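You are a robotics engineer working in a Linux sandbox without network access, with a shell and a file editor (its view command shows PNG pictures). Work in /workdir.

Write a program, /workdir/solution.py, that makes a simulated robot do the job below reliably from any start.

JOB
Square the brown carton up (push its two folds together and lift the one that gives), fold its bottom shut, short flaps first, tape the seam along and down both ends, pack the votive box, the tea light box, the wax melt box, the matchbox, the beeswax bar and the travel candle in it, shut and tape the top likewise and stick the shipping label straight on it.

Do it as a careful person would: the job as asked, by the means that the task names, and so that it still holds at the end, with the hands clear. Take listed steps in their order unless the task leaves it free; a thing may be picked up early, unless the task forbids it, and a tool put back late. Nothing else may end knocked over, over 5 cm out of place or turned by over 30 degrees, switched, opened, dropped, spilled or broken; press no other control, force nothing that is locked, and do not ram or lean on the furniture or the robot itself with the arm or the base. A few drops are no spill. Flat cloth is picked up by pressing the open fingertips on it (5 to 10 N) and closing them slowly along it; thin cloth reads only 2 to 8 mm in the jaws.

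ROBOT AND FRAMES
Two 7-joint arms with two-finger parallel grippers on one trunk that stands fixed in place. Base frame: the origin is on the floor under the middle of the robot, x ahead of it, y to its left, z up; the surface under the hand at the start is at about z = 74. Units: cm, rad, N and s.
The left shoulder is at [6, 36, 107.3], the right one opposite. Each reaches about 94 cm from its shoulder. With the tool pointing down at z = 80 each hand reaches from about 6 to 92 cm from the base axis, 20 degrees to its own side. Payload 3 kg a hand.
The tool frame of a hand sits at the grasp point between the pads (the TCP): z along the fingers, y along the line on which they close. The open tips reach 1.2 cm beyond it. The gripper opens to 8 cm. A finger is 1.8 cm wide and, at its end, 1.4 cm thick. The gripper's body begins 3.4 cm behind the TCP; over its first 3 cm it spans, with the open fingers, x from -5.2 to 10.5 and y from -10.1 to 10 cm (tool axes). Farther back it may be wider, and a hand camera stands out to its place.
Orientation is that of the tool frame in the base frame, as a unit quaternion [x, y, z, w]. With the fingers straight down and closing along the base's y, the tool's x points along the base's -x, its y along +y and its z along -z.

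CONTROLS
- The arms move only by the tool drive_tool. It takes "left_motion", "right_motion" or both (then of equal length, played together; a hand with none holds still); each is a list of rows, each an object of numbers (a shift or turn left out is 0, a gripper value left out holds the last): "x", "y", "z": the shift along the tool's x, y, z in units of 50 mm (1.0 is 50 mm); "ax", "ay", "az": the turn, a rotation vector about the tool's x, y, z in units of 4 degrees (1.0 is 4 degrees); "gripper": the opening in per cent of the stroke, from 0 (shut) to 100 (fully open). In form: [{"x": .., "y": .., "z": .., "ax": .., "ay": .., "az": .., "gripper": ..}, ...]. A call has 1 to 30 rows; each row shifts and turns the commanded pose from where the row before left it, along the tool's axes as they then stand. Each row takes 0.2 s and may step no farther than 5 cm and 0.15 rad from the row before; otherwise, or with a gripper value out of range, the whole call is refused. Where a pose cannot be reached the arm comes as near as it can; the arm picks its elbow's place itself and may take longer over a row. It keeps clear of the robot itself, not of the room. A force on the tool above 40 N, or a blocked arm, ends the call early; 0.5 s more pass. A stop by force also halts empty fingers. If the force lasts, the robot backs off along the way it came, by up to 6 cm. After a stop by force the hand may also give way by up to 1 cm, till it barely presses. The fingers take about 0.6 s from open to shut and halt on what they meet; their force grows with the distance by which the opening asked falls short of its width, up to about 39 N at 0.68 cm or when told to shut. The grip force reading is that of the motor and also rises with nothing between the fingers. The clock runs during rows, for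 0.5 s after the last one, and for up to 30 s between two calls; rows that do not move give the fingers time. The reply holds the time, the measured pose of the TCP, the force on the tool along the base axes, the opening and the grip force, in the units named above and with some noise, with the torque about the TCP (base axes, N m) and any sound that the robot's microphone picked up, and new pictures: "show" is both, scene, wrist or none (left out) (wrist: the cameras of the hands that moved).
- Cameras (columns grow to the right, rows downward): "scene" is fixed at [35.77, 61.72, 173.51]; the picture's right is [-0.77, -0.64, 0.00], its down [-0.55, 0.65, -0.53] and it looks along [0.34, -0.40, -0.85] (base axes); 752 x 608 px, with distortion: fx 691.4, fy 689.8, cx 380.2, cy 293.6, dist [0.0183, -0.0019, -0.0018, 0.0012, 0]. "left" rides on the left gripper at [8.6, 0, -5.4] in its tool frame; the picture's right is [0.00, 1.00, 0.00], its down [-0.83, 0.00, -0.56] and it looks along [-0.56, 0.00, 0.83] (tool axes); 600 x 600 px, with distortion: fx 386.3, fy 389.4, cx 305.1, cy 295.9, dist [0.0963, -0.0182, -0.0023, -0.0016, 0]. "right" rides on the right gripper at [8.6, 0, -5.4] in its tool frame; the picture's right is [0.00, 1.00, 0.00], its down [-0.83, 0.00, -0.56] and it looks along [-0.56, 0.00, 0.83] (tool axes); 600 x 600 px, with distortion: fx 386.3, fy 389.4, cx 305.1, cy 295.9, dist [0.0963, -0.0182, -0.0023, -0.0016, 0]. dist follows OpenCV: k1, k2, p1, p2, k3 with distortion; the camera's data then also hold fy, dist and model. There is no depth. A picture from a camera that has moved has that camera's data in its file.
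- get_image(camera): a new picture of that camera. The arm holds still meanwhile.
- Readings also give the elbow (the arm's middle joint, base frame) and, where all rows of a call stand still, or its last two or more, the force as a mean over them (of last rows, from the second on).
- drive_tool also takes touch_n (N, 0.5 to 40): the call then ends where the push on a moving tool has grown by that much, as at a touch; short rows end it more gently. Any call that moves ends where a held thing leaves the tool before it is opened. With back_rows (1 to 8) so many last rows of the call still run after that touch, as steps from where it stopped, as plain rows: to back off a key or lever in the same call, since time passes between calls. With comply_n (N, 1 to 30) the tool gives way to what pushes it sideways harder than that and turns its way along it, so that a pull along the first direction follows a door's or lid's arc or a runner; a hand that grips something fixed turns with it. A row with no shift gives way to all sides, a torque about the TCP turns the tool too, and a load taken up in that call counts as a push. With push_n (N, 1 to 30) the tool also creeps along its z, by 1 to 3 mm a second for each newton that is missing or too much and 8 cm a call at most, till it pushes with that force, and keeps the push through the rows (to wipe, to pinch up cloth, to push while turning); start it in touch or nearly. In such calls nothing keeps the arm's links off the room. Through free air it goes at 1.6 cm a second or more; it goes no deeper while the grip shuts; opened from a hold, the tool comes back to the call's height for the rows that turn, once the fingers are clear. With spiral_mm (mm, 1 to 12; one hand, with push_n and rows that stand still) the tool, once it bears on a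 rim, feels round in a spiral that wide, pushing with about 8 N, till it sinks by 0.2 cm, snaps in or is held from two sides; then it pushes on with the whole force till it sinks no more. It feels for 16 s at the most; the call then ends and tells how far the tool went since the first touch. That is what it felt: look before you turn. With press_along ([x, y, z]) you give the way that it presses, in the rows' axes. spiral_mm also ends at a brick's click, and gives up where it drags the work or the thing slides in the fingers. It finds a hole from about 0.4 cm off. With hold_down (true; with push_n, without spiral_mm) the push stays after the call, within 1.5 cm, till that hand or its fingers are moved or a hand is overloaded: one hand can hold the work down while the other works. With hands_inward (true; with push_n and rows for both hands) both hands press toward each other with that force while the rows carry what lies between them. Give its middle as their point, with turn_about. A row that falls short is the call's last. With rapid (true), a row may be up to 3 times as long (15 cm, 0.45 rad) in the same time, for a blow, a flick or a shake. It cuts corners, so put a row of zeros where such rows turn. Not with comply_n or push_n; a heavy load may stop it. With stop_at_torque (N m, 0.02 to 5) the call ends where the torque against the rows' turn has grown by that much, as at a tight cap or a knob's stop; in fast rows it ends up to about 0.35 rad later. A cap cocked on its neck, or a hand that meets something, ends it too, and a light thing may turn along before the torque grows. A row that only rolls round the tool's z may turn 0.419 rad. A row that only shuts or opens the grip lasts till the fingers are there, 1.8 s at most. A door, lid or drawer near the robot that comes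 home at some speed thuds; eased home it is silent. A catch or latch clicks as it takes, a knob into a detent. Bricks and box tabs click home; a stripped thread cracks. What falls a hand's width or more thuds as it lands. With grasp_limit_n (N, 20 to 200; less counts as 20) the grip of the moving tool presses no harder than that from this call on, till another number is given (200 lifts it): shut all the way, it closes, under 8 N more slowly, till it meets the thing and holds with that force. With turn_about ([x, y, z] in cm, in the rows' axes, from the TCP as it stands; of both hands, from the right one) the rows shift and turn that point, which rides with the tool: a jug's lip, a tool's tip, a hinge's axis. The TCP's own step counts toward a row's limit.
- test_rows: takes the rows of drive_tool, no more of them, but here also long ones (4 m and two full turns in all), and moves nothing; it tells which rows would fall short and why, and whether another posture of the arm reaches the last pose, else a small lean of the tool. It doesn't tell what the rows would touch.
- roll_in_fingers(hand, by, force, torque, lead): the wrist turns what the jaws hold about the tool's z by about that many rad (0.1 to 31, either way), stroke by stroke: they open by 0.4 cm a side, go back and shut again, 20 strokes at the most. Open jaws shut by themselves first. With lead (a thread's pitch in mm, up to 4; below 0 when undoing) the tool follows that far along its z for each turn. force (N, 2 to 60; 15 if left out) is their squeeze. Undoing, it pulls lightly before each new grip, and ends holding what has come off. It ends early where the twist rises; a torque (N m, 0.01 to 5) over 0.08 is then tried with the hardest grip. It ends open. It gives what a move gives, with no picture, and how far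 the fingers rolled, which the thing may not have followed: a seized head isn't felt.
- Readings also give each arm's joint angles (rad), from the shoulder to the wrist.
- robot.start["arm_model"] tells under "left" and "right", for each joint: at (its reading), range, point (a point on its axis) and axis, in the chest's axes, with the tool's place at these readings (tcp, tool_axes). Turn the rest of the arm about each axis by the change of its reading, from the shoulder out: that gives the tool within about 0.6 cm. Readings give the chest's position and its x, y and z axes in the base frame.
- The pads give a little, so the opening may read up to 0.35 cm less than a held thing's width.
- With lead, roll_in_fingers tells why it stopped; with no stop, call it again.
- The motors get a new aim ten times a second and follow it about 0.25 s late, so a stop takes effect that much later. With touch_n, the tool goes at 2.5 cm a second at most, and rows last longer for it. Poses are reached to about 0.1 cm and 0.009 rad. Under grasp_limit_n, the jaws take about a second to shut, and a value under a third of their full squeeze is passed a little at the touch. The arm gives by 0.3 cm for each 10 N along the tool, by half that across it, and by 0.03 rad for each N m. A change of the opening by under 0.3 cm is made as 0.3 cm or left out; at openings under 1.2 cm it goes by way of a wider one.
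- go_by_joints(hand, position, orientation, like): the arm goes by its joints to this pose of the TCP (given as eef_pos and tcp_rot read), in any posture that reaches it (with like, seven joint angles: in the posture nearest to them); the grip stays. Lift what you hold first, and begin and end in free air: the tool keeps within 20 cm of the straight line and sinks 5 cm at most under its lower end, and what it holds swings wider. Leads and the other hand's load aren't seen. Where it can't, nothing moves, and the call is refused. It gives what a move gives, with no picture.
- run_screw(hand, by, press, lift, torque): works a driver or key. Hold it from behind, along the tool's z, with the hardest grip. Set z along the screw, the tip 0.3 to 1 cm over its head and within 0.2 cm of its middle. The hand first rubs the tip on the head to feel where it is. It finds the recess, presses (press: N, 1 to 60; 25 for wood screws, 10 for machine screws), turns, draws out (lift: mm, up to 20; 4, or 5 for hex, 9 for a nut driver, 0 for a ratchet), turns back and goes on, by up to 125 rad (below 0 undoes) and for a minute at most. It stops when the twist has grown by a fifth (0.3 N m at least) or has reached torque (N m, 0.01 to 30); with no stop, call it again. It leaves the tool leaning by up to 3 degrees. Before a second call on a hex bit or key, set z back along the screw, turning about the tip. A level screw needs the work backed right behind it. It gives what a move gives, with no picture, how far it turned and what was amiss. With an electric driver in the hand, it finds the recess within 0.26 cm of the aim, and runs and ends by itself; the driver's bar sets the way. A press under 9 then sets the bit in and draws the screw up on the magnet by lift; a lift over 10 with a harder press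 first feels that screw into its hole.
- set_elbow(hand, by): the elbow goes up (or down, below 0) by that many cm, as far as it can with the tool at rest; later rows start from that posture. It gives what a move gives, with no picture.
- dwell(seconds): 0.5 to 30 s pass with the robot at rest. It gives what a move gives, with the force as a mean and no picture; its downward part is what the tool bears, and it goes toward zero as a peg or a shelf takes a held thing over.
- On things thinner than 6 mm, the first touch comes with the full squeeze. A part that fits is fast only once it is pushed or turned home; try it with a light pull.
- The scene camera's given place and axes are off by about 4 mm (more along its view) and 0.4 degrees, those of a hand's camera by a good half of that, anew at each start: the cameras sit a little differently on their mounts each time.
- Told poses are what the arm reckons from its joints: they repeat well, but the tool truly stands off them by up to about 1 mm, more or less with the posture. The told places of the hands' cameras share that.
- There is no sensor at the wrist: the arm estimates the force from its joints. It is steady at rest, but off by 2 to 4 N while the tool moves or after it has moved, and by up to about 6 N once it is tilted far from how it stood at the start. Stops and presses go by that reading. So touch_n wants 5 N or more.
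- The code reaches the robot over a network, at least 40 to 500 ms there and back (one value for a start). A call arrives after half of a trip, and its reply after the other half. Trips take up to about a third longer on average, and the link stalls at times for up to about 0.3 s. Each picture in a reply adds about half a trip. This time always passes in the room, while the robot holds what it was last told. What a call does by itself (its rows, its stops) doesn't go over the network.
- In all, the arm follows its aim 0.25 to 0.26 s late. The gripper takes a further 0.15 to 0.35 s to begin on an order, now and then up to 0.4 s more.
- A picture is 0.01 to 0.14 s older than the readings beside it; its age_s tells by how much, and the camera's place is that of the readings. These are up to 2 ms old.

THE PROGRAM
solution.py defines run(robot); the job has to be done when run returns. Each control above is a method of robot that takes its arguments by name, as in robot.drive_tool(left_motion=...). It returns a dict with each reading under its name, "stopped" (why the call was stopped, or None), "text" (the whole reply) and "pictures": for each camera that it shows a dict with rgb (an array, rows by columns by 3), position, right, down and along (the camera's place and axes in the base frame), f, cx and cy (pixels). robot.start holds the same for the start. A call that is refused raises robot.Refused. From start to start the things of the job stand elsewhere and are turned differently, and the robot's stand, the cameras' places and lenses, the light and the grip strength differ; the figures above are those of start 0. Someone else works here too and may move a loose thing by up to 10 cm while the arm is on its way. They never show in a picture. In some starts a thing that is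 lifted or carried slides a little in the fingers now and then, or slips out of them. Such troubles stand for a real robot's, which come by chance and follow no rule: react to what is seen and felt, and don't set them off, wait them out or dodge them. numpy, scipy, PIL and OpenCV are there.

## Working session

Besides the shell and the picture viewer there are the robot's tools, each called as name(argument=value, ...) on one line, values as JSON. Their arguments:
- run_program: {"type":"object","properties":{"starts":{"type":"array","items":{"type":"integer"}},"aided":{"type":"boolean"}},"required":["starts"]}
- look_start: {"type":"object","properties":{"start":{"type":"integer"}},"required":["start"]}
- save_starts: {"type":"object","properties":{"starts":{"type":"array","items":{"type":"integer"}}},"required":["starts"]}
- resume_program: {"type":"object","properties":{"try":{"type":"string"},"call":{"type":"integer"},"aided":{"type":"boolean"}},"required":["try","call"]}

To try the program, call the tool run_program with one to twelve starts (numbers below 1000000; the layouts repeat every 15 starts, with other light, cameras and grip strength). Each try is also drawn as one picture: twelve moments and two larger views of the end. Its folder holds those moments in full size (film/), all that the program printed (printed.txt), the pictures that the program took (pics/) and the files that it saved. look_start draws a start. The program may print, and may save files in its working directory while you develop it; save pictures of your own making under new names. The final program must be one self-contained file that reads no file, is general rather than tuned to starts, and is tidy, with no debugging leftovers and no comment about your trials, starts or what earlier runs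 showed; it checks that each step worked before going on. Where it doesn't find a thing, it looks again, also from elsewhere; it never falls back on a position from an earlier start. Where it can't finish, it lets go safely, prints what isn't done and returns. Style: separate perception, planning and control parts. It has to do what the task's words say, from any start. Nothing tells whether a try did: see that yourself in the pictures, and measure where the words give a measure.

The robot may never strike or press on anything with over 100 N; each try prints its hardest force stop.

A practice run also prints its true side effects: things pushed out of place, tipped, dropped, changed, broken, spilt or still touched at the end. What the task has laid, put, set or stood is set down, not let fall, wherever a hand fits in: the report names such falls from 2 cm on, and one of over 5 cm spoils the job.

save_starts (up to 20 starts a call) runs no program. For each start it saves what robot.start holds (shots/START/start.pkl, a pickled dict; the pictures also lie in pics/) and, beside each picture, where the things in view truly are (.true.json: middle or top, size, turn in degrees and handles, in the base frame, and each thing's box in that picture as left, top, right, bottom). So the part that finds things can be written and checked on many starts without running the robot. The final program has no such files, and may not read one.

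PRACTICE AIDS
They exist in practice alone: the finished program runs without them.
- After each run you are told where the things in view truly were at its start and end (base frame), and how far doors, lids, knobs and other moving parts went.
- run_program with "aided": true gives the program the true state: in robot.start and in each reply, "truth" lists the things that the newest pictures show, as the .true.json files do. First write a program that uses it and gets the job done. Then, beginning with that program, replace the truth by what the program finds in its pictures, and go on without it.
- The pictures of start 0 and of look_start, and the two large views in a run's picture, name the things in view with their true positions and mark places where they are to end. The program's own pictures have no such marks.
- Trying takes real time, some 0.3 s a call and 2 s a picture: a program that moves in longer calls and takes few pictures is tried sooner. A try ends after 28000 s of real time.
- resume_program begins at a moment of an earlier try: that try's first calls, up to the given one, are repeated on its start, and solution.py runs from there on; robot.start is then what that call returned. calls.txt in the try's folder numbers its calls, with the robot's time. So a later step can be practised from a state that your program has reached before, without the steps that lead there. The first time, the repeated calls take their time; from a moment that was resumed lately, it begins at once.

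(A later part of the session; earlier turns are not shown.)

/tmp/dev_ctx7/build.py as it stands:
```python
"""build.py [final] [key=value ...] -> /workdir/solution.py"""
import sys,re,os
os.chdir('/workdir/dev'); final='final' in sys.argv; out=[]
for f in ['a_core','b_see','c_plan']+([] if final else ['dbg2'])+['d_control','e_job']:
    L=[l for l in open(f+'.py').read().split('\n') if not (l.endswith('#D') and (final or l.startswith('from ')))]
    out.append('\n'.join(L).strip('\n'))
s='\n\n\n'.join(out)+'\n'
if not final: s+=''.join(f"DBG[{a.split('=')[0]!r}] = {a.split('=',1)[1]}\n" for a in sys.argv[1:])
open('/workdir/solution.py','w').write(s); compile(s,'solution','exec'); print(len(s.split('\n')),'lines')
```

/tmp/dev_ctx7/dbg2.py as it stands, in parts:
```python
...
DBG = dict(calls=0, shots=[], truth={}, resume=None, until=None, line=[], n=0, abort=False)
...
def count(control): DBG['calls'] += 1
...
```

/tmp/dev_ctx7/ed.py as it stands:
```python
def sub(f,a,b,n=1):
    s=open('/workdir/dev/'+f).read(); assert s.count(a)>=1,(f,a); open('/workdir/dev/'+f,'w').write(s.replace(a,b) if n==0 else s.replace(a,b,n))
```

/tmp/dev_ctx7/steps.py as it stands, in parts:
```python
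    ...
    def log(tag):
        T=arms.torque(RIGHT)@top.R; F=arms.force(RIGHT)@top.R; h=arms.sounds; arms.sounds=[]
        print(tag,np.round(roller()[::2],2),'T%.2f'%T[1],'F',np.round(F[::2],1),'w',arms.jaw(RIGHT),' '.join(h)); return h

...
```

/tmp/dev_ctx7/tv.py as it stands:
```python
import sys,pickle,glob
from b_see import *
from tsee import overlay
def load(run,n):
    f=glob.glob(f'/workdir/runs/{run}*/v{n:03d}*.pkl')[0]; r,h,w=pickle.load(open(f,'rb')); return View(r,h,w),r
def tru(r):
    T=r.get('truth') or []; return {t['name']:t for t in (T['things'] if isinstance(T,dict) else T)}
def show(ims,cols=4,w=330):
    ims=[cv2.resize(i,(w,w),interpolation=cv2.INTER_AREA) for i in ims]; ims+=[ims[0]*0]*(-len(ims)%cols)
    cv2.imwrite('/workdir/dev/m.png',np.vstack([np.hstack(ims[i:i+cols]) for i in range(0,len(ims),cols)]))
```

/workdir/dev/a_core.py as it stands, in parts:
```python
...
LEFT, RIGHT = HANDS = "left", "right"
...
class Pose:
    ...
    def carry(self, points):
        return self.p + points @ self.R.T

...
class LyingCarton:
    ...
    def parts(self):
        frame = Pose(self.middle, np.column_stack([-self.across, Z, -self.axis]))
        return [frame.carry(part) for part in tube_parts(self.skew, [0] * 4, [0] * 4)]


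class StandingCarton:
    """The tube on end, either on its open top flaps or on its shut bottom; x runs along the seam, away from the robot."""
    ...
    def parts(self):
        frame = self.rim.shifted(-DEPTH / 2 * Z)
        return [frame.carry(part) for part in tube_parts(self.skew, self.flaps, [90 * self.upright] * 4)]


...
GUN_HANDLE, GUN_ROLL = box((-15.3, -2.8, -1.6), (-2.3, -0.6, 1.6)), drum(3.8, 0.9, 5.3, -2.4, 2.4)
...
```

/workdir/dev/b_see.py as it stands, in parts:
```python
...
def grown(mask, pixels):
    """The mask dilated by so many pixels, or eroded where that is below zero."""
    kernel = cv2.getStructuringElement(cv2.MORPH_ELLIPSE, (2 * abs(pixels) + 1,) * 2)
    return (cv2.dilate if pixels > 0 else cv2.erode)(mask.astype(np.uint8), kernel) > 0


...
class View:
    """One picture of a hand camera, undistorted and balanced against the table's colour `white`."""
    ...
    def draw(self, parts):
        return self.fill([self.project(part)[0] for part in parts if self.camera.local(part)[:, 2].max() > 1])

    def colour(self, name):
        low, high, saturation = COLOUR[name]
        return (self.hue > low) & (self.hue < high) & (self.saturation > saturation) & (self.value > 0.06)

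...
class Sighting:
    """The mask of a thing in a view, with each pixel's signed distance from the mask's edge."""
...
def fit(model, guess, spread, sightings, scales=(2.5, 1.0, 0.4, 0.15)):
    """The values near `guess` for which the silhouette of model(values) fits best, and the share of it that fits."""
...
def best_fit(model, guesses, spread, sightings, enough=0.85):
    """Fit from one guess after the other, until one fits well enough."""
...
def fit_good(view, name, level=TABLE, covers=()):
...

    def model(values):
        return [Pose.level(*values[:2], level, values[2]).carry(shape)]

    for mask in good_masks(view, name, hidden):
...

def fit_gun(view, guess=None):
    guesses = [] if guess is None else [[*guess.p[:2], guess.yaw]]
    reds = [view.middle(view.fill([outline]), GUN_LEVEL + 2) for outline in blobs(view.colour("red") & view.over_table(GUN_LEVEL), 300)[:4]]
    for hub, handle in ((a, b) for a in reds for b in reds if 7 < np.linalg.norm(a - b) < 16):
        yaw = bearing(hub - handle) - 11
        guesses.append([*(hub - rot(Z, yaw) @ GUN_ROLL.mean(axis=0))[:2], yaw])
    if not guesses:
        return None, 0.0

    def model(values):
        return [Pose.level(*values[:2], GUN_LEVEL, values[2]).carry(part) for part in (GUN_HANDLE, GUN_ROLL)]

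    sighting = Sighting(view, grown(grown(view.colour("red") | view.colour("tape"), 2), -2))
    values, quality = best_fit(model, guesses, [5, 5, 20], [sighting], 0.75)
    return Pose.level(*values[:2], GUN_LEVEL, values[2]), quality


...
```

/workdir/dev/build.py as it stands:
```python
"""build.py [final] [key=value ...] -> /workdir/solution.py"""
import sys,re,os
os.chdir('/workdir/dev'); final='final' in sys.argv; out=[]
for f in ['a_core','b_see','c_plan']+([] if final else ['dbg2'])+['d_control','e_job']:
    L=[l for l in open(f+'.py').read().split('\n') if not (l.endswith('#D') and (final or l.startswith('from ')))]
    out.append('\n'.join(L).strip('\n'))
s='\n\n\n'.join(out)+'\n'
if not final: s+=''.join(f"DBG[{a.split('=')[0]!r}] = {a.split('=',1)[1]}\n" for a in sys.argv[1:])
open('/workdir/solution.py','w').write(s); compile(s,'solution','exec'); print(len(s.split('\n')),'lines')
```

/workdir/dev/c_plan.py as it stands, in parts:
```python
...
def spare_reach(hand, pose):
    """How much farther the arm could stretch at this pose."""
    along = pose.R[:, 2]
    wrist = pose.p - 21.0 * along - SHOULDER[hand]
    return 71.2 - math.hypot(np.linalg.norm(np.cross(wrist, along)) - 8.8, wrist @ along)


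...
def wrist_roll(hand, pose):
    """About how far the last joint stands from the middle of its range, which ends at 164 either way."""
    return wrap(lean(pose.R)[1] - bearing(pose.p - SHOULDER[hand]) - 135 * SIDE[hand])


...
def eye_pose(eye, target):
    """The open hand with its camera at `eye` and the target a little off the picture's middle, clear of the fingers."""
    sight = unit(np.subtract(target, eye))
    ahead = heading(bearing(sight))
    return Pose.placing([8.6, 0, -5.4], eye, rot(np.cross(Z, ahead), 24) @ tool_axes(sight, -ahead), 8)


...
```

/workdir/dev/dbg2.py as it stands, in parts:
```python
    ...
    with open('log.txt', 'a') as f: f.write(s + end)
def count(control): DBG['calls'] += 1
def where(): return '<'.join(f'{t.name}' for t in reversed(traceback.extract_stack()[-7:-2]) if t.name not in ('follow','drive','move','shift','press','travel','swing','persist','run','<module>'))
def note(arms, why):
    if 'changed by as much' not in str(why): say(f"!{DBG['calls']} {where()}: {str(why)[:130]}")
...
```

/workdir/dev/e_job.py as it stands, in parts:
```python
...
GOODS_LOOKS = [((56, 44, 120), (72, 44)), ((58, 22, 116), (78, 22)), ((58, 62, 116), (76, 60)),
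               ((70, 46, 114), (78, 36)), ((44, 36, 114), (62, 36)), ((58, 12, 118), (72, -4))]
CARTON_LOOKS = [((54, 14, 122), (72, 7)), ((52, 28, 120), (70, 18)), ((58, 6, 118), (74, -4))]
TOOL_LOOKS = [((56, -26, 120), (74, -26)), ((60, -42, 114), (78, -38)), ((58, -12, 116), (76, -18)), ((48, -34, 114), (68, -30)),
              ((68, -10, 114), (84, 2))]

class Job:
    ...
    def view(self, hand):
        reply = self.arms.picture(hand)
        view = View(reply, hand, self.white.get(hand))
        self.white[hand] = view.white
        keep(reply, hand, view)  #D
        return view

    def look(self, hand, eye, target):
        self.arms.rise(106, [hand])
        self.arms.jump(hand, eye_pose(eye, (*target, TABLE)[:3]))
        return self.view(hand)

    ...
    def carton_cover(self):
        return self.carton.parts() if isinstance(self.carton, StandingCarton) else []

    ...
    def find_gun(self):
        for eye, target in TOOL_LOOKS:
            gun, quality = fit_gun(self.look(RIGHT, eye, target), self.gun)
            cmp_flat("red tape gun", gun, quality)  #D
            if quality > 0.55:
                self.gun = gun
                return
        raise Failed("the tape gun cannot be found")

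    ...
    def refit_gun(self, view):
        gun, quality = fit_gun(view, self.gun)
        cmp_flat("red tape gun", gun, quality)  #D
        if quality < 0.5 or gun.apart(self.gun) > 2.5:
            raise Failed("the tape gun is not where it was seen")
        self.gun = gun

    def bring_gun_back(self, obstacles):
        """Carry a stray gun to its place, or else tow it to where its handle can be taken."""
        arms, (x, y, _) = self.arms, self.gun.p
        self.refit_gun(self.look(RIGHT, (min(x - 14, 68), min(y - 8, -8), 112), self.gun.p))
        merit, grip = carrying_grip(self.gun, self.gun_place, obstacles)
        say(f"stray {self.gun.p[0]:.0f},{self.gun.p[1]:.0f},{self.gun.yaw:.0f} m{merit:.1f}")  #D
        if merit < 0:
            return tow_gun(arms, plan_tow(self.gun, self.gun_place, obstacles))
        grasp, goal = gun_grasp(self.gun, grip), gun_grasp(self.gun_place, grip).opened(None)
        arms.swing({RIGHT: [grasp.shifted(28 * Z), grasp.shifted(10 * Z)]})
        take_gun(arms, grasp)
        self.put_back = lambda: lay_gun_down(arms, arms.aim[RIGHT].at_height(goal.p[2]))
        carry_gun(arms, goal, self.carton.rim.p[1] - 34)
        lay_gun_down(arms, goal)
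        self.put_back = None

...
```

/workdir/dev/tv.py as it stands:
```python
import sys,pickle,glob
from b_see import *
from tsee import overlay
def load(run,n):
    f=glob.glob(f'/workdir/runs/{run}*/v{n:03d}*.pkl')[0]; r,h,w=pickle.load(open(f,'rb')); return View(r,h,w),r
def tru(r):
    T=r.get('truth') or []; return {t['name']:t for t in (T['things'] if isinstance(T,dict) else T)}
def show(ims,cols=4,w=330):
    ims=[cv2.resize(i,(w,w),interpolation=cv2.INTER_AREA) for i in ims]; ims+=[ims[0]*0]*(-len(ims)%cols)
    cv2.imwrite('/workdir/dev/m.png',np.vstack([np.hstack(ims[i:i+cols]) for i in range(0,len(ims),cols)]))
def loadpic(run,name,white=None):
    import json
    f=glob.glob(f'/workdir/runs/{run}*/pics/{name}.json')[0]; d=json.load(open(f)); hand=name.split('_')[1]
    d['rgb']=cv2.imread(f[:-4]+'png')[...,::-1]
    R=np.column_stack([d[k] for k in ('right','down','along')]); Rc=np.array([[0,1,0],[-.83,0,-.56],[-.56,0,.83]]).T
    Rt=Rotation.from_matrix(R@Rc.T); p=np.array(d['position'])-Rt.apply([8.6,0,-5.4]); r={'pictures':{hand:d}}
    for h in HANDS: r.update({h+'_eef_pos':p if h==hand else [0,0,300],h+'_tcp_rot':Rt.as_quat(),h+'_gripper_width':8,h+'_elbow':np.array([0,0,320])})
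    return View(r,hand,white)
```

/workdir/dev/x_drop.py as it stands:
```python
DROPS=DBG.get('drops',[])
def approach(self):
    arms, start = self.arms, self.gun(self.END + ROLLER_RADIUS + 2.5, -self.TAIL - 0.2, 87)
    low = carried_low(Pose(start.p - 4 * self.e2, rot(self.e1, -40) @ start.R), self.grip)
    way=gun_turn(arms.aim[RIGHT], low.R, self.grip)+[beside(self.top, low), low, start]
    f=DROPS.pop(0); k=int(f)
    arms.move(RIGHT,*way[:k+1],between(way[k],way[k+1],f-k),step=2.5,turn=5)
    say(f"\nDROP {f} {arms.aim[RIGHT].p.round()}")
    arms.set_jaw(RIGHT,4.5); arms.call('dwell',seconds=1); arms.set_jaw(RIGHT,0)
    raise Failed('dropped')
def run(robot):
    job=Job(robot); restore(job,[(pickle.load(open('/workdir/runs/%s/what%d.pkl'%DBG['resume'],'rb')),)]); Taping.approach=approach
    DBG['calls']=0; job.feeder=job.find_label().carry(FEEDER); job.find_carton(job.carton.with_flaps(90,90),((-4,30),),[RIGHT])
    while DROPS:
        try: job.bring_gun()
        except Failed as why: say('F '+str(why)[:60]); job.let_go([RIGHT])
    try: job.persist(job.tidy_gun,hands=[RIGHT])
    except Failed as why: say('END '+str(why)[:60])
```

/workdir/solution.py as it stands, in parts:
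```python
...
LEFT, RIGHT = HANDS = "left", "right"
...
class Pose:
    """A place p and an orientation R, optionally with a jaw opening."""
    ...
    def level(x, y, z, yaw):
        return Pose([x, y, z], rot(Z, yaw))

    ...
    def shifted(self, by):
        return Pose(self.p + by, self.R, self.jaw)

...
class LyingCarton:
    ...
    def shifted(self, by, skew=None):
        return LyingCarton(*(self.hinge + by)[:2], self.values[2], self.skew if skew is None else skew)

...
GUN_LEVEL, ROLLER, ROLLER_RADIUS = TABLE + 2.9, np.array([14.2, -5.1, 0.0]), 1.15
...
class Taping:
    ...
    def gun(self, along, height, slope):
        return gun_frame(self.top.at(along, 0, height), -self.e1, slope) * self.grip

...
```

View /workdir/dev/m.png

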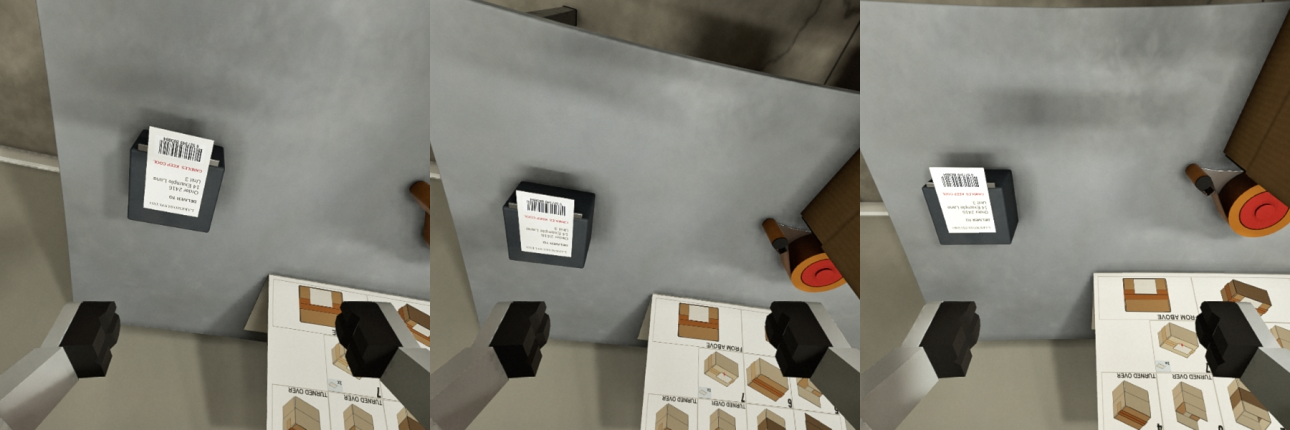

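```bash
cd /workdir/dev; cat > /tmp/t6.py <<'E'
from tv import *
ims=[]
for n in (28,30):
    v,r=load('075',n); g=tru(r).get('red tape gun'); print(n,v.camera.p.round(),g and (g['centre'],g['yaw'],g['tilt']), fit_gun(v)[1])
    im=np.ascontiguousarray(r['pictures']['right']['rgb'][...,::-1]); ims.append(im)
m=np.zeros_like(im); m[v.colour('tape')]=(0,160,255); m[v.colour('red')]=(0,0,255); ims.append(m)
show(ims,3,430)
E
./rp /tmp/t6.py
```

```text
28 [ 48. -34. 114.] None 0.2909090909090909
30 [ 68. -10. 114.] ([79.3, 7.9, 76.9], -86.0, 0) 0.0
```

View /workdir/dev/m.png

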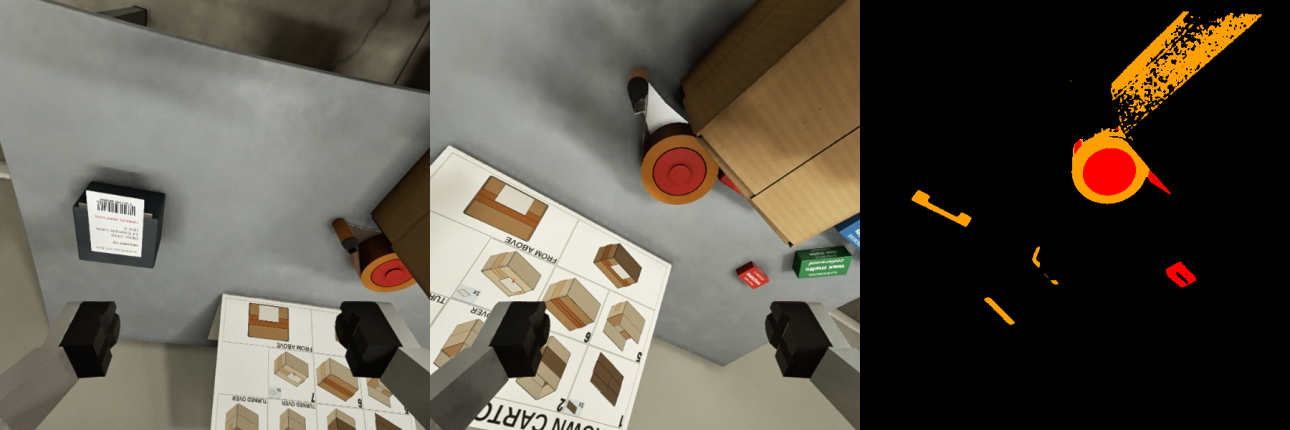

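```bash
cd /workdir/dev; cat > /tmp/e4.py <<'E'
from ed import sub
sub('b_see.py','''def fit_gun(view, guess=None):
''','''def fit_gun(view, guess=None, covers=()):
    """The gun as it lies on its side, and the quality of the fit, which is low unless its handle shows."""
''')
sub('b_see.py','''    sighting = Sighting(view, grown(grown(view.colour("red") | view.colour("tape"), 2), -2))
    values, quality = best_fit(model, guesses, [5, 5, 20], [sighting], 0.75)
    return Pose.level(*values[:2], GUN_LEVEL, values[2]), quality
''','''    cover = grown(view.draw(covers), 3)
    sighting = Sighting(view, grown(grown(view.colour("red") | view.colour("tape") & ~cover, 2), -2), cover)
    best = None, 0.0
    for start in guesses:
        values, share = fit(model, start, [5, 5, 20], [sighting])
        handle = view.draw(model(values)[:1])
        shown = (handle & view.colour("red")).sum() / (handle.sum() + 1)
        best = max(best, (Pose.level(*values[:2], GUN_LEVEL, values[2]), share * min(shown / 0.4, 1)), key=lambda result: result[1])
        if best[1] > 0.75:
            break
    return best
''')
sub('b_see.py','''    if not guesses:
        return None, 0.0

    def model(values):
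        return [Pose.level(*values[:2], GUN_LEVEL''','''
    def model(values):
        return [Pose.level(*values[:2], GUN_LEVEL''')
sub('e_job.py','''TOOL_LOOKS = [((56, -26, 120), (74, -26)), ((60, -42, 114), (78, -38)), ((58, -12, 116), (76, -18)), ((48, -34, 114), (68, -30)),
              ((68, -10, 114), (84, 2))]''','''TOOL_LOOKS = [((56, -26, 120), (74, -26)), ((60, -42, 114), (78, -38)), ((58, -12, 116), (76, -18)), ((48, -34, 114), (68, -30)),
              ((79, -15, 110), (81, 6))]''')
sub('e_job.py','fit_gun(self.look(RIGHT, eye, target), self.gun)','fit_gun(self.look(RIGHT, eye, target), self.gun, self.carton_cover())')
sub('e_job.py','fit_gun(view, self.gun)','fit_gun(view, self.gun, self.carton_cover())')
sub('e_job.py','(min(x - 14, 68), min(y - 8, -8), 112)','(min(x, 79), min(y - 16, -15), 110)')
sub('x_drop.py','    while DROPS:\n','    for _ in range(len(DROPS)+2):\n        if not DROPS: break\n')
sub('dbg2.py',"def count(control): DBG['calls'] += 1","def count(control):\n    DBG['calls'] += 1\n    if DBG['calls'] > 1200: raise SystemExit")
E
./rp /tmp/e4.py; cat > /tmp/t7.py <<'E'
from tv import *
import os
# regression of fit_gun on kept views that hold the gun's truth at its place
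n=0; out=[]
for f in sorted(glob.glob('/workdir/runs/071*/v*r.pkl')+glob.glob('/workdir/runs/068*/v*r.pkl')):
    r,h,w=pickle.load(open(f,'rb')); g=tru(r).get('red tape gun')
    if not g or g['tilt']>3 or g['centre'][2]>77.5 or r['right_gripper_width']<7: continue
    p=np.array(r['pictures'][h]['position']); hov=r['right_eef_pos'][2]<93
    if not (np.linalg.norm(p-[56,-26,120])<1.5 or hov): continue
    v=View(r,h,w); G=Pose.level(*g['centre'][:2],GUN_LEVEL,g['yaw']); e,q=fit_gun(v,G.shifted(0.5*X) if hov else None)
    out.append(f"{'h' if hov else ''}{q:.2f}/{np.linalg.norm(e.p-G.p):.1f}")
print(' '.join(out))
E
timeout 500 ./rp /tmp/t7.py; python build.py resume="('071_start24',103)" drops="[10.7,8.5,5.0,11.2]"; cat x_drop.py >> ../solution.py
```

```text
0.86/0.4 0.82/0.3 h0.85/0.1 h0.85/0.1 h0.86/0.1 0.80/0.5 0.88/0.2 h0.85/0.3 h0.85/0.3 0.85/0.6 0.85/0.2 0.84/0.1
2176 lines
```

resume_program(try="071_start24", call=141, aided=true)

```text
start 24: the program ran to its end; ended at 400 s after 107 calls; force stops 0; side effects: pc carton back bottom is still touched; pc carton front bottom is still touched; picture: runs/076_start24/film.png
truly, at the start (base frame, cm): brown carton middle [72.4, 9.9, 74.2], turned -88.0 degrees; votive box middle [57.7, 26.8, 76.1], turned -109.0 degrees; brown carton inside top [67.9, 9.7, 82.3], turned -88.0 degrees; tea light box middle [72.0, 38.0, 75.7], turned -92.0 degrees; wax melt box middle [80.5, 40.4, 75.4], turned -44.0 degrees; matchbox middle [91.1, 33.8, 74.9], turned 81.0 degrees; beeswax bar middle [91.1, 16.7, 75.1], turned 94.0 degrees; travel candle middle [71.1, 47.2, 75.8], turned 75.0 degrees; shipping label middle [77.5, -44.0, 81.5], turned -90.0 degrees; brown carton back bottom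 flap middle [63.9, -6.4, 75.1], turned to 0.0 degrees (shut 90.0, open 0.0); brown carton back wall middle [73.0, -6.1, 75.1], turned to 178.0 degrees (shut 90.0, open 0.0); brown carton left bottom flap middle [63.6, 12.6, 74.8], turned to 0.0 degrees (shut 90.0, open 0.0); brown carton front bottom flap middle [63.3, 9.5, 74.2], turned to 0.0 degrees (shut 90.0, open 0.0); red tape gun middle [73.9, -29.1, 76.9], turned 10.0 degrees; brown carton left wall middle [72.3, 12.9, 74.8], turned to 2.0 degrees (shut 90.0, open 0.0)
truly, at the end (base frame, cm): brown carton middle [64.7, 15.6, 87.1], turned 171.0 degrees; votive box middle [57.7, 26.8, 76.1], turned -109.0 degrees; brown carton inside top [63.4, 7.5, 91.6], turned 171.0 degrees; tea light box middle [72.0, 38.0, 75.7], turned -92.0 degrees; wax melt box middle [80.5, 40.4, 75.4], turned -44.0 degrees; matchbox middle [91.1, 33.8, 74.9], turned 81.0 degrees; beeswax bar middle [59.5, 47.4, 75.1], turned 156.0 degrees; travel candle middle [71.1, 47.2, 75.8], turned 75.0 degrees; shipping label middle [77.5, -44.0, 81.5], turned -90.0 degrees; brown carton right bottom flap middle [56.1, 8.5, 91.8], turned to 90.0 degrees (shut 90.0, open 0.0); brown carton front bottom flap middle [64.1, 11.6, 92.2], turned to 90.3 degrees (shut 90.0, open 0.0); brown carton back bottom flap middle [62.3, 3.5, 92.2], turned to 90.3 degrees (shut 90.0, open 0.0); brown carton left bottom flap middle [70.2, 6.6, 91.8], turned to 90.0 degrees (shut 90.0, open 0.0); brown carton right wall middle [52.1, 9.2, 87.1], turned to 88.1 degrees (shut 90.0, open 0.0); brown carton back wall middle [61.7, -0.5, 87.1], turned to 91.9 degrees (shut 90.0, open 0.0); brown carton left wall middle [74.2, 5.9, 87.1], turned to 88.1 degrees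 (shut 90.0, open 0.0)
truly, parts that move: brown carton back bottom flap turns from 90 (shut) to 0 (open) degrees: 0 at the start, -2.6 to 90.3 on the way, 90.3 at the end; brown carton back wall turns from 90 (shut) to 0 (open) degrees: 178 at the start, 45 to 178 on the way, 91.9 at the end; brown carton left bottom flap turns from 90 (shut) to 0 (open) degrees: 0 at the start, 0 to 112.4 on the way, 90 at the end; brown carton front bottom flap turns from 90 (shut) to 0 (open) degrees: 0 at the start, -1.5 to 90.3 on the way, 90.3 at the end; brown carton left wall turns from 90 (shut) to 0 (open) degrees: 2 at the start, 2 to 135 on the way, 88.1 at the end; brown carton left top flap turns from 90 (shut) to 0 (open) degrees: 0 at the start, 0 to 0 on the way, 0 at the end; brown carton front top flap turns from 90 (shut) to 0 (open) degrees: 0 at the start, -0.1 to 1.9 on the way, 0.3 at the end; brown carton back top flap turns from 90 (shut) to 0 (open) degrees: 0 at the start, -0.2 to 1.9 on the way, 1.4 at the end
Could not put it back: the gun has slipped out of the fingers
Trying again: right hand out of reach, approached as far as the arm can: row 12 (row 12: the arm is stretched; short by 0.5 cm and 0.017 rad)
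Trying again: right hand out of reach, approached as far as the arm can: row 12 (row 12: the arm is stretched; short by 0.5 cm and 0.017 rad)
```

```bash
cd /workdir/runs; d=$(ls -d 076*); echo $d; grep -v "slipped out" $d/log.txt | cut -c1-420; echo; sed -E 's/^FAILED@[0-9]+ the gun has slipped[^;]*;[^;]*;//' $d/log.txt | grep -v DROP | cut -c1-500
```

```text
076_start24
lab e0.5,0.1,-0 q0.97; C@4 q1.00 63.1,8.2,-9,88,88,93,90,90 e0.1,0.6,0 th88 ; gun e0.5,0.4,0 q0.86; 
DROP 10.7 [79. -3. 96.]; F dropped; 
FAILED@85 right hand out of reach, approached as far as the arm can: row 12 (row tidy_gun:2044 find_gun:1755 look:1715 jump:1210 _go_by_joints:1196 swing:1184 travel:1171;  L[60.5,8.2,93.8]F[-3,0,26]w8.0 R[79.4,-6.1,105.7]F[0,0,0]w8.0; gun q0.00; gun@90 unseen; gun q0.05; gun@94 unseen; !95 _go_by_joints<jump<look<find_gun<tidy_gun: go_by_joints was refused: it found no way there; nothing moved; !96 _go_by_joints: ri
FAILED@96 right hand out of reach, approached as far as the arm can: row 12 (row tidy_gun:2044 find_gun:1755 look:1715 jump:1210 _go_by_joints:1196 swing:1184 travel:1171;  L[60.5,8.2,93.8]F[-2,0,25]w8.0 R[79.5,-6.3,105.4]F[-1,2,1]w8.0; gun@99 unseen; gun@101 unseen; gun q0.02; gun@105 unseen; !106 _go_by_joints<jump<look<find_gun<tidy_gun: go_by_joints was refused: it found no way there; nothing moved; !107 _go_by_j

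lab e0.5,0.1,-0 q0.97; C@4 q1.00 63.1,8.2,-9,88,88,93,90,90 e0.1,0.6,0 th88 ; gun e0.5,0.4,0 q0.86; 
 gun q0.01; gun@24 unseen; gun@26 unseen; gun@28 unseen; !29 _go_by_joints<jump<look<find_gun<tidy_gun: go_by_joints was refused: it found no way there; nothing moved; !30 _go_by_joints: right hand out of reach, approached as far as the arm can: row 12 (row 12: the arm is stretched; short by 0.5 cm and 0.017 rad); F right hand out of reach, approached as far as the arm can: r; gun q0.03; gun@35 unseen; gun@37 unseen; gun@39 unseen; !40 _go_by_joints<jump<look<find_gun<tidy_gun: go_by_joints was 
FAILED@85 right hand out of reach, approached as far as the arm can: row 12 (row tidy_gun:2044 find_gun:1755 look:1715 jump:1210 _go_by_joints:1196 swing:1184 travel:1171;  L[60.5,8.2,93.8]F[-3,0,26]w8.0 R[79.4,-6.1,105.7]F[0,0,0]w8.0; gun q0.00; gun@90 unseen; gun q0.05; gun@94 unseen; !95 _go_by_joints<jump<look<find_gun<tidy_gun: go_by_joints was refused: it found no way there; nothing moved; !96 _go_by_joints: right hand out of reach, approached as far as the arm can: row 12 (row 12: the arm
FAILED@96 right hand out of reach, approached as far as the arm can: row 12 (row tidy_gun:2044 find_gun:1755 look:1715 jump:1210 _go_by_joints:1196 swing:1184 travel:1171;  L[60.5,8.2,93.8]F[-2,0,25]w8.0 R[79.5,-6.3,105.4]F[-1,2,1]w8.0; gun@99 unseen; gun@101 unseen; gun q0.02; gun@105 unseen; !106 _go_by_joints<jump<look<find_gun<tidy_gun: go_by_joints was refused: it found no way there; nothing moved; !107 _go_by_joints: right hand out of reach, approached as far as the arm can: row 12 (row 12
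```

```bash
cd /workdir/dev; cat > /tmp/t8.py <<'E'
from e_job import *
for eye,t in (((79,-15,110),(81,6)),((79,-18,106),(81,10)),((78,-18,108),(80,12)),((78,-20,106),(79,12)),((77,-16,110),(80,10)),((76,-16,108),(78,0)),((77,-24,108),(78,-6)),((77,-36,108),(78,-20)),((70,-36,108),(70,-20))):
    p=eye_pose(eye,(*t,74)); print(eye,t,p.p.round(),round(spare_reach(RIGHT,p),1),round(wrist_roll(RIGHT,p)))
for L,h in ((TOOL_LOOKS,RIGHT),(GOODS_LOOKS,LEFT),(CARTON_LOOKS,LEFT)): print([round(spare_reach(h,eye_pose(e,(*t,74))),1) for e,t in L])
E
./rp /tmp/t8.py
```

```text
(79, -15, 110) (81, 6) [ 80.  -6. 106.] -1.2 17
(79, -18, 106) (81, 10) [ 80.  -8. 103.] 1.9 20
(78, -18, 108) (80, 12) [ 79.  -8. 105.] 2.4 20
(78, -20, 106) (79, 12) [ 78. -10. 104.] 3.8 23
(77, -16, 110) (80, 10) [ 78.  -7. 107.] 1.5 16
(76, -16, 108) (78, 0) [ 77.  -7. 103.] 1.6 16
(77, -24, 108) (78, -6) [ 77. -15. 103.] 3.9 25
(77, -36, 108) (78, -20) [ 78. -27. 103.] 5.9 34
(70, -36, 108) (70, -20) [ 70. -27. 103.] 13.1 37
[12.6, 13.2, 11.1, 24.6, -1.2]
[12.3, 12.9, 9.3, 5.8, 27.4, 9.4]
[10.0, 17.1, 5.6]
```

```bash
cd /workdir/dev; sed -i 's/((79, -15, 110), (81, 6))/((78, -18, 108), (80, 10))/; s/(min(x, 79), min(y - 16, -15), 110)/(min(x, 77), min(y - 22, -18), 108)/' e_job.py; cat > dl <<'E'
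#!/bin/bash
cd /workdir/runs; d=$(ls -d $1*); sed -E 's/^FAILED@[0-9]+ the gun has slipped[^;]*;[^;]*;//; s/gun@[0-9]+ unseen; //g; s/gun q0.[0-4][0-9]; //g; s/gun e-?0\.[0-9],-?0\.[0-9],-?[01] q0.[789][0-9]; //g; s/ \(the readings[^;]*;[^;]*//; s/; the commanded[^;]*//' $d/log.txt | cut -c1-600; echo; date
E
chmod +x dl; python build.py resume="('071_start24',103)" drops="[10.7,8.5,5.0,11.2]"; cat x_drop.py >> ../solution.py
```

```text
2176 lines
```

resume_program(try="071_start24", call=141, aided=true)

```text
start 24: the program ran to its end; ended at 357 s after 84 calls; force stops 0; side effects: pc carton back bottom is still touched; pc carton front bottom is still touched; picture: runs/077_start24/film.png
truly, at the start (base frame, cm): brown carton middle [72.4, 9.9, 74.2], turned -88.0 degrees; votive box middle [57.7, 26.8, 76.1], turned -109.0 degrees; brown carton inside top [67.9, 9.7, 82.3], turned -88.0 degrees; tea light box middle [72.0, 38.0, 75.7], turned -92.0 degrees; wax melt box middle [80.5, 40.4, 75.4], turned -44.0 degrees; matchbox middle [91.1, 33.8, 74.9], turned 81.0 degrees; beeswax bar middle [91.1, 16.7, 75.1], turned 94.0 degrees; travel candle middle [71.1, 47.2, 75.8], turned 75.0 degrees; shipping label middle [77.5, -44.0, 81.5], turned -90.0 degrees; brown carton back bottom flap middle [63.9, -6.4, 75.1], turned to 0.0 degrees (shut 90.0, open 0.0); brown carton back wall middle [73.0, -6.1, 75.1], turned to 178.0 degrees (shut 90.0, open 0.0); brown carton left bottom flap middle [63.6, 12.6, 74.8], turned to 0.0 degrees (shut 90.0, open 0.0); brown carton front bottom flap middle [63.3, 9.5, 74.2], turned to 0.0 degrees (shut 90.0, open 0.0); red tape gun middle [73.9, -29.1, 76.9], turned 10.0 degrees; brown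 carton left wall middle [72.3, 12.9, 74.8], turned to 2.0 degrees (shut 90.0, open 0.0)
truly, at the end (base frame, cm): brown carton middle [64.7, 15.6, 87.1], turned 171.0 degrees; votive box middle [57.7, 26.8, 76.1], turned -109.0 degrees; brown carton inside top [63.4, 7.5, 91.6], turned 171.0 degrees; tea light box middle [72.0, 38.0, 75.7], turned -92.0 degrees; wax melt box middle [80.5, 40.4, 75.4], turned -44.0 degrees; matchbox middle [91.1, 33.8, 74.9], turned 81.0 degrees; beeswax bar middle [59.5, 47.4, 75.1], turned 156.0 degrees; travel candle middle [71.1, 47.2, 75.8], turned 75.0 degrees; shipping label middle [77.5, -44.0, 81.5], turned -90.0 degrees; brown carton right bottom flap middle [56.1, 8.5, 91.8], turned to 90.0 degrees (shut 90.0, open 0.0); brown carton front bottom flap middle [64.1, 11.6, 92.2], turned to 90.3 degrees (shut 90.0, open 0.0); brown carton back bottom flap middle [62.3, 3.5, 92.2], turned to 90.3 degrees (shut 90.0, open 0.0); brown carton left bottom flap middle [70.2, 6.6, 91.8], turned to 90.0 degrees (shut 90.0, open 0.0); brown carton right wall middle [52.1, 9.2, 87.1], turned to 88.0 degrees (shut 90.0, open 0.0); brown carton back wall middle [61.7, -0.5, 87.1], turned to 92.0 degrees (shut 90.0, open 0.0); brown carton left wall middle [74.2, 5.9, 87.1], turned to 88.0 degrees (shut 90.0, open 0.0)
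truly, parts that move: brown carton back bottom flap turns from 90 (shut) to 0 (open) degrees: 0 at the start, 0 to 90.3 on the way, 90.3 at the end; brown carton back wall turns from 90 (shut) to 0 (open) degrees: 178 at the start, 91.9 to 178 on the way, 92 at the end; brown carton left bottom flap turns from 90 (shut) to 0 (open) degrees: 0 at the start, 0 to 90 on the way, 90 at the end; brown carton front bottom flap turns from 90 (shut) to 0 (open) degrees: 0 at the start, 0 to 90.3 on the way, 90.3 at the end; brown carton left wall turns from 90 (shut) to 0 (open) degrees: 2 at the start, 2 to 88.1 on the way, 88 at the end; brown carton right bottom flap turns from 90 (shut) to 0 (open) degrees: 90 at the start, 90 to 90 on the way, 90 at the end; brown carton right wall turns from 90 (shut) to 0 (open) degrees: 88.1 at the start, 88 to 88.1 on the way, 88 at the end
Could not put it back: the gun has slipped out of the fingers
Trying again: the tape gun cannot be found
Trying again: the tape gun cannot be found
```

```bash
/workdir/dev/dl 077
```

```text
lab e0.5,0.1,-0 q0.97; C@4 q1.00 63.1,8.1,-9,88,88,92,90,90 e0.0,0.6,0 th88 ; 
DROP 10.7 [79. -3. 96.]; F dropped; 
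 gun q0.53; F the tape gun cannot be found; gun q0.56; F the tape gun is not where it was seen; gun q0.57; F the tape gun is not where it was seen; gun q0.51; F the tape gun cannot be found; gun q0.58; F the tape gun is not where it was seen; gun q0.52; 
FAILED@68 the tape gun cannot be found tidy_gun:2044;  L[60.5,8.2,93.8]F[-2,1,25]w8.0 R[78.7,-8.2,105.1]F[-2,2,2]w8.0; gun q0.53; 
FAILED@79 the tape gun cannot be found tidy_gun:2044;  L[60.5,8.2,93.8]F[-1,0,25]w8.0 R[78.7,-8.3,105.1]F[-2,1,0]w8.0; gun q0.56; END the tape gun is not where it was seen; 

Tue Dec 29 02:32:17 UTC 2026
```

```bash
cd /workdir/dev; cat > /tmp/t6.py <<'E'
from tv import *
from c_plan import *
ims=[]; C=StandingCarton(False,63.1,8.1,-9,88,88,92,90,90)
fs=sorted(glob.glob('/workdir/runs/077*/v*r.pkl'))
for f in fs[-2:]:
    r,h,w=pickle.load(open(f,'rb')); v=View(r,h,w); g=tru(r).get('red tape gun'); G=Pose.level(*g['centre'][:2],GUN_LEVEL,g['yaw']); e,q=fit_gun(v,G,C.parts())
    print(v.camera.p.round(),(g['centre'],g['yaw'],g['tilt']),e.p.round(1),e.yaw,q)
    im=np.ascontiguousarray(r['pictures']['right']['rgb'][...,::-1]); ims.append(im)
m=np.zeros_like(im); m[v.colour('tape')]=(0,160,255); m[v.colour('red')]=(0,0,255)
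for P,c in (([e.carry(p) for p in (GUN_HANDLE,GUN_ROLL)],(0,255,0)),(C.parts(),(255,255,255))):
    cv2.drawContours(m,cv2.findContours(v.draw(P).astype(np.uint8),0,1)[0],-1,c,1)
ims.append(m)
show(ims,3,430)
E
./rp /tmp/t6.py
```

```text
Traceback (most recent call last):
  File "/tmp/t6.py", line 6, in <module>
    r,h,w=pickle.load(open(f,'rb')); v=View(r,h,w); g=tru(r).get('red tape gun'); G=Pose.level(*g['centre'][:2],GUN_LEVEL,g['yaw']); e,q=fit_gun(v,G,C.parts())
                                                                                                ~^^^^^^^^^^
TypeError: 'NoneType' object is not subscriptable
```

View /workdir/dev/m.png

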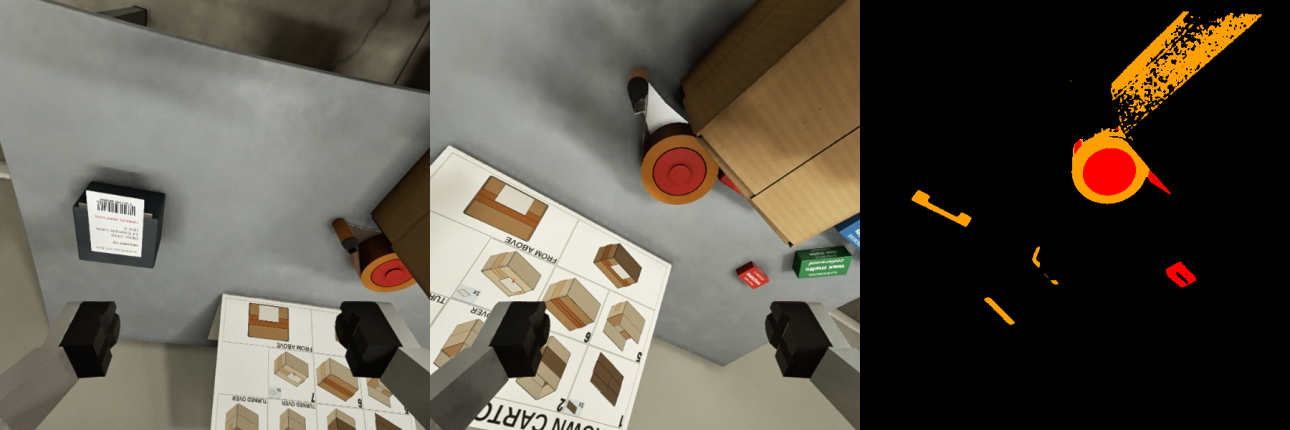

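```bash
cd /workdir/dev; sed -i "s/g=tru(r).get('red tape gun');/g=tru(r).get('red tape gun') or dict(centre=[79.3,7.9],yaw=-86,tilt=None);/" /tmp/t6.py; ./rp /tmp/t6.py
```

```text
Traceback (most recent call last):
  File "/tmp/t6.py", line 7, in <module>
    print(v.camera.p.round(),(g['centre'],g['yaw'],g['tilt']),e.p.round(1),e.yaw,q)
                                                              ^^^
AttributeError: 'NoneType' object has no attribute 'p'
```

View /workdir/dev/m.png

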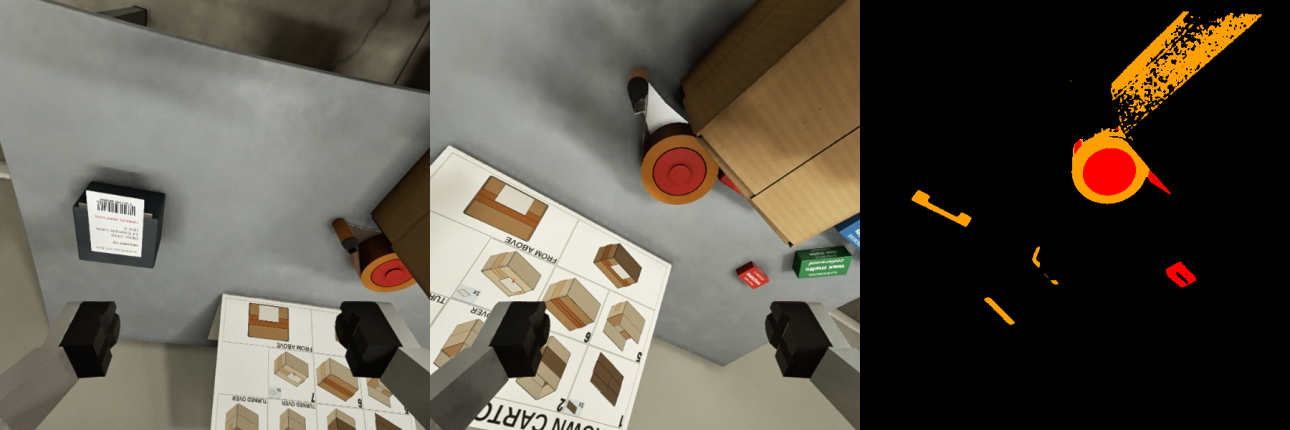

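```bash
cd /workdir/dev; cat > /tmp/t6.py <<'E'
from tv import *
from c_plan import *
ims=[]; C=StandingCarton(False,63.1,8.1,-9,88,88,92,90,90)
for f in sorted(glob.glob('/workdir/runs/077*/v*r.pkl'))[::-1]:
    r,h,w=pickle.load(open(f,'rb')); g=tru(r).get('red tape gun')
    if g and r['pictures'][h]['position'][0]>75: break
v=View(r,h,w); G=Pose.level(*g['centre'][:2],GUN_LEVEL,g['yaw']); e,q=fit_gun(v,G,C.parts())
print(f[-9:],v.camera.p.round(),(g['centre'],g['yaw'],g['tilt']),e.p.round(1),e.yaw,q)
im=np.ascontiguousarray(r['pictures']['right']['rgb'][...,::-1]); ims.append(im)
m=np.zeros_like(im); m[v.colour('tape')]=(0,160,255); m[v.colour('red')]=(0,0,255)
for P,c in (([e.carry(p) for p in (GUN_HANDLE,GUN_ROLL)],(0,255,0)),(C.parts(),(255,255,255))):
    cv2.drawContours(m,cv2.findContours(v.draw(P).astype(np.uint8),0,1)[0],-1,c,1)
ims.append(m); show(ims,2,450)
r,h,w=pickle.load(open(sorted(glob.glob('/workdir/runs/077*/v*r.pkl'))[-1],'rb')); print(r['pictures'][h]['position'])
E
./rp /tmp/t6.py
```

```text
Traceback (most recent call last):
  File "/tmp/t6.py", line 7, in <module>
    v=View(r,h,w); G=Pose.level(*g['centre'][:2],GUN_LEVEL,g['yaw']); e,q=fit_gun(v,G,C.parts())
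                                 ~^^^^^^^^^^
TypeError: 'NoneType' object is not subscriptable
```

```bash
cd /workdir/dev; cat > /tmp/t6.py <<'E'
from tv import *
from c_plan import *
ims=[]; C=StandingCarton(False,63.1,8.1,-9,88,88,92,90,90)
for f in sorted(glob.glob('/workdir/runs/077*/v*r.pkl'))[::-1]:
    r,h,w=pickle.load(open(f,'rb'))
    if r['pictures'][h]['position'][0]>77.5: break
v=View(r,h,w); e,q=fit_gun(v,None,C.parts())
print(f[-9:],v.camera.p.round(),e and (e.p.round(1),e.yaw),q)
im=np.ascontiguousarray(r['pictures']['right']['rgb'][...,::-1]); ims.append(im)
m=np.zeros_like(im); m[v.colour('tape')]=(0,160,255); m[v.colour('red')]=(0,0,255)
for P,c in (([e.carry(p) for p in (GUN_HANDLE,GUN_ROLL)] if e else [],(0,255,0)),(C.parts(),(255,255,255))):
    cv2.drawContours(m,cv2.findContours(v.draw(P).astype(np.uint8),0,1)[0],-1,c,1)
ims.append(m); show(ims,2,450)
E
./rp /tmp/t6.py
```

```text
v079r.pkl [ 78. -18. 108.] None 0.0
```

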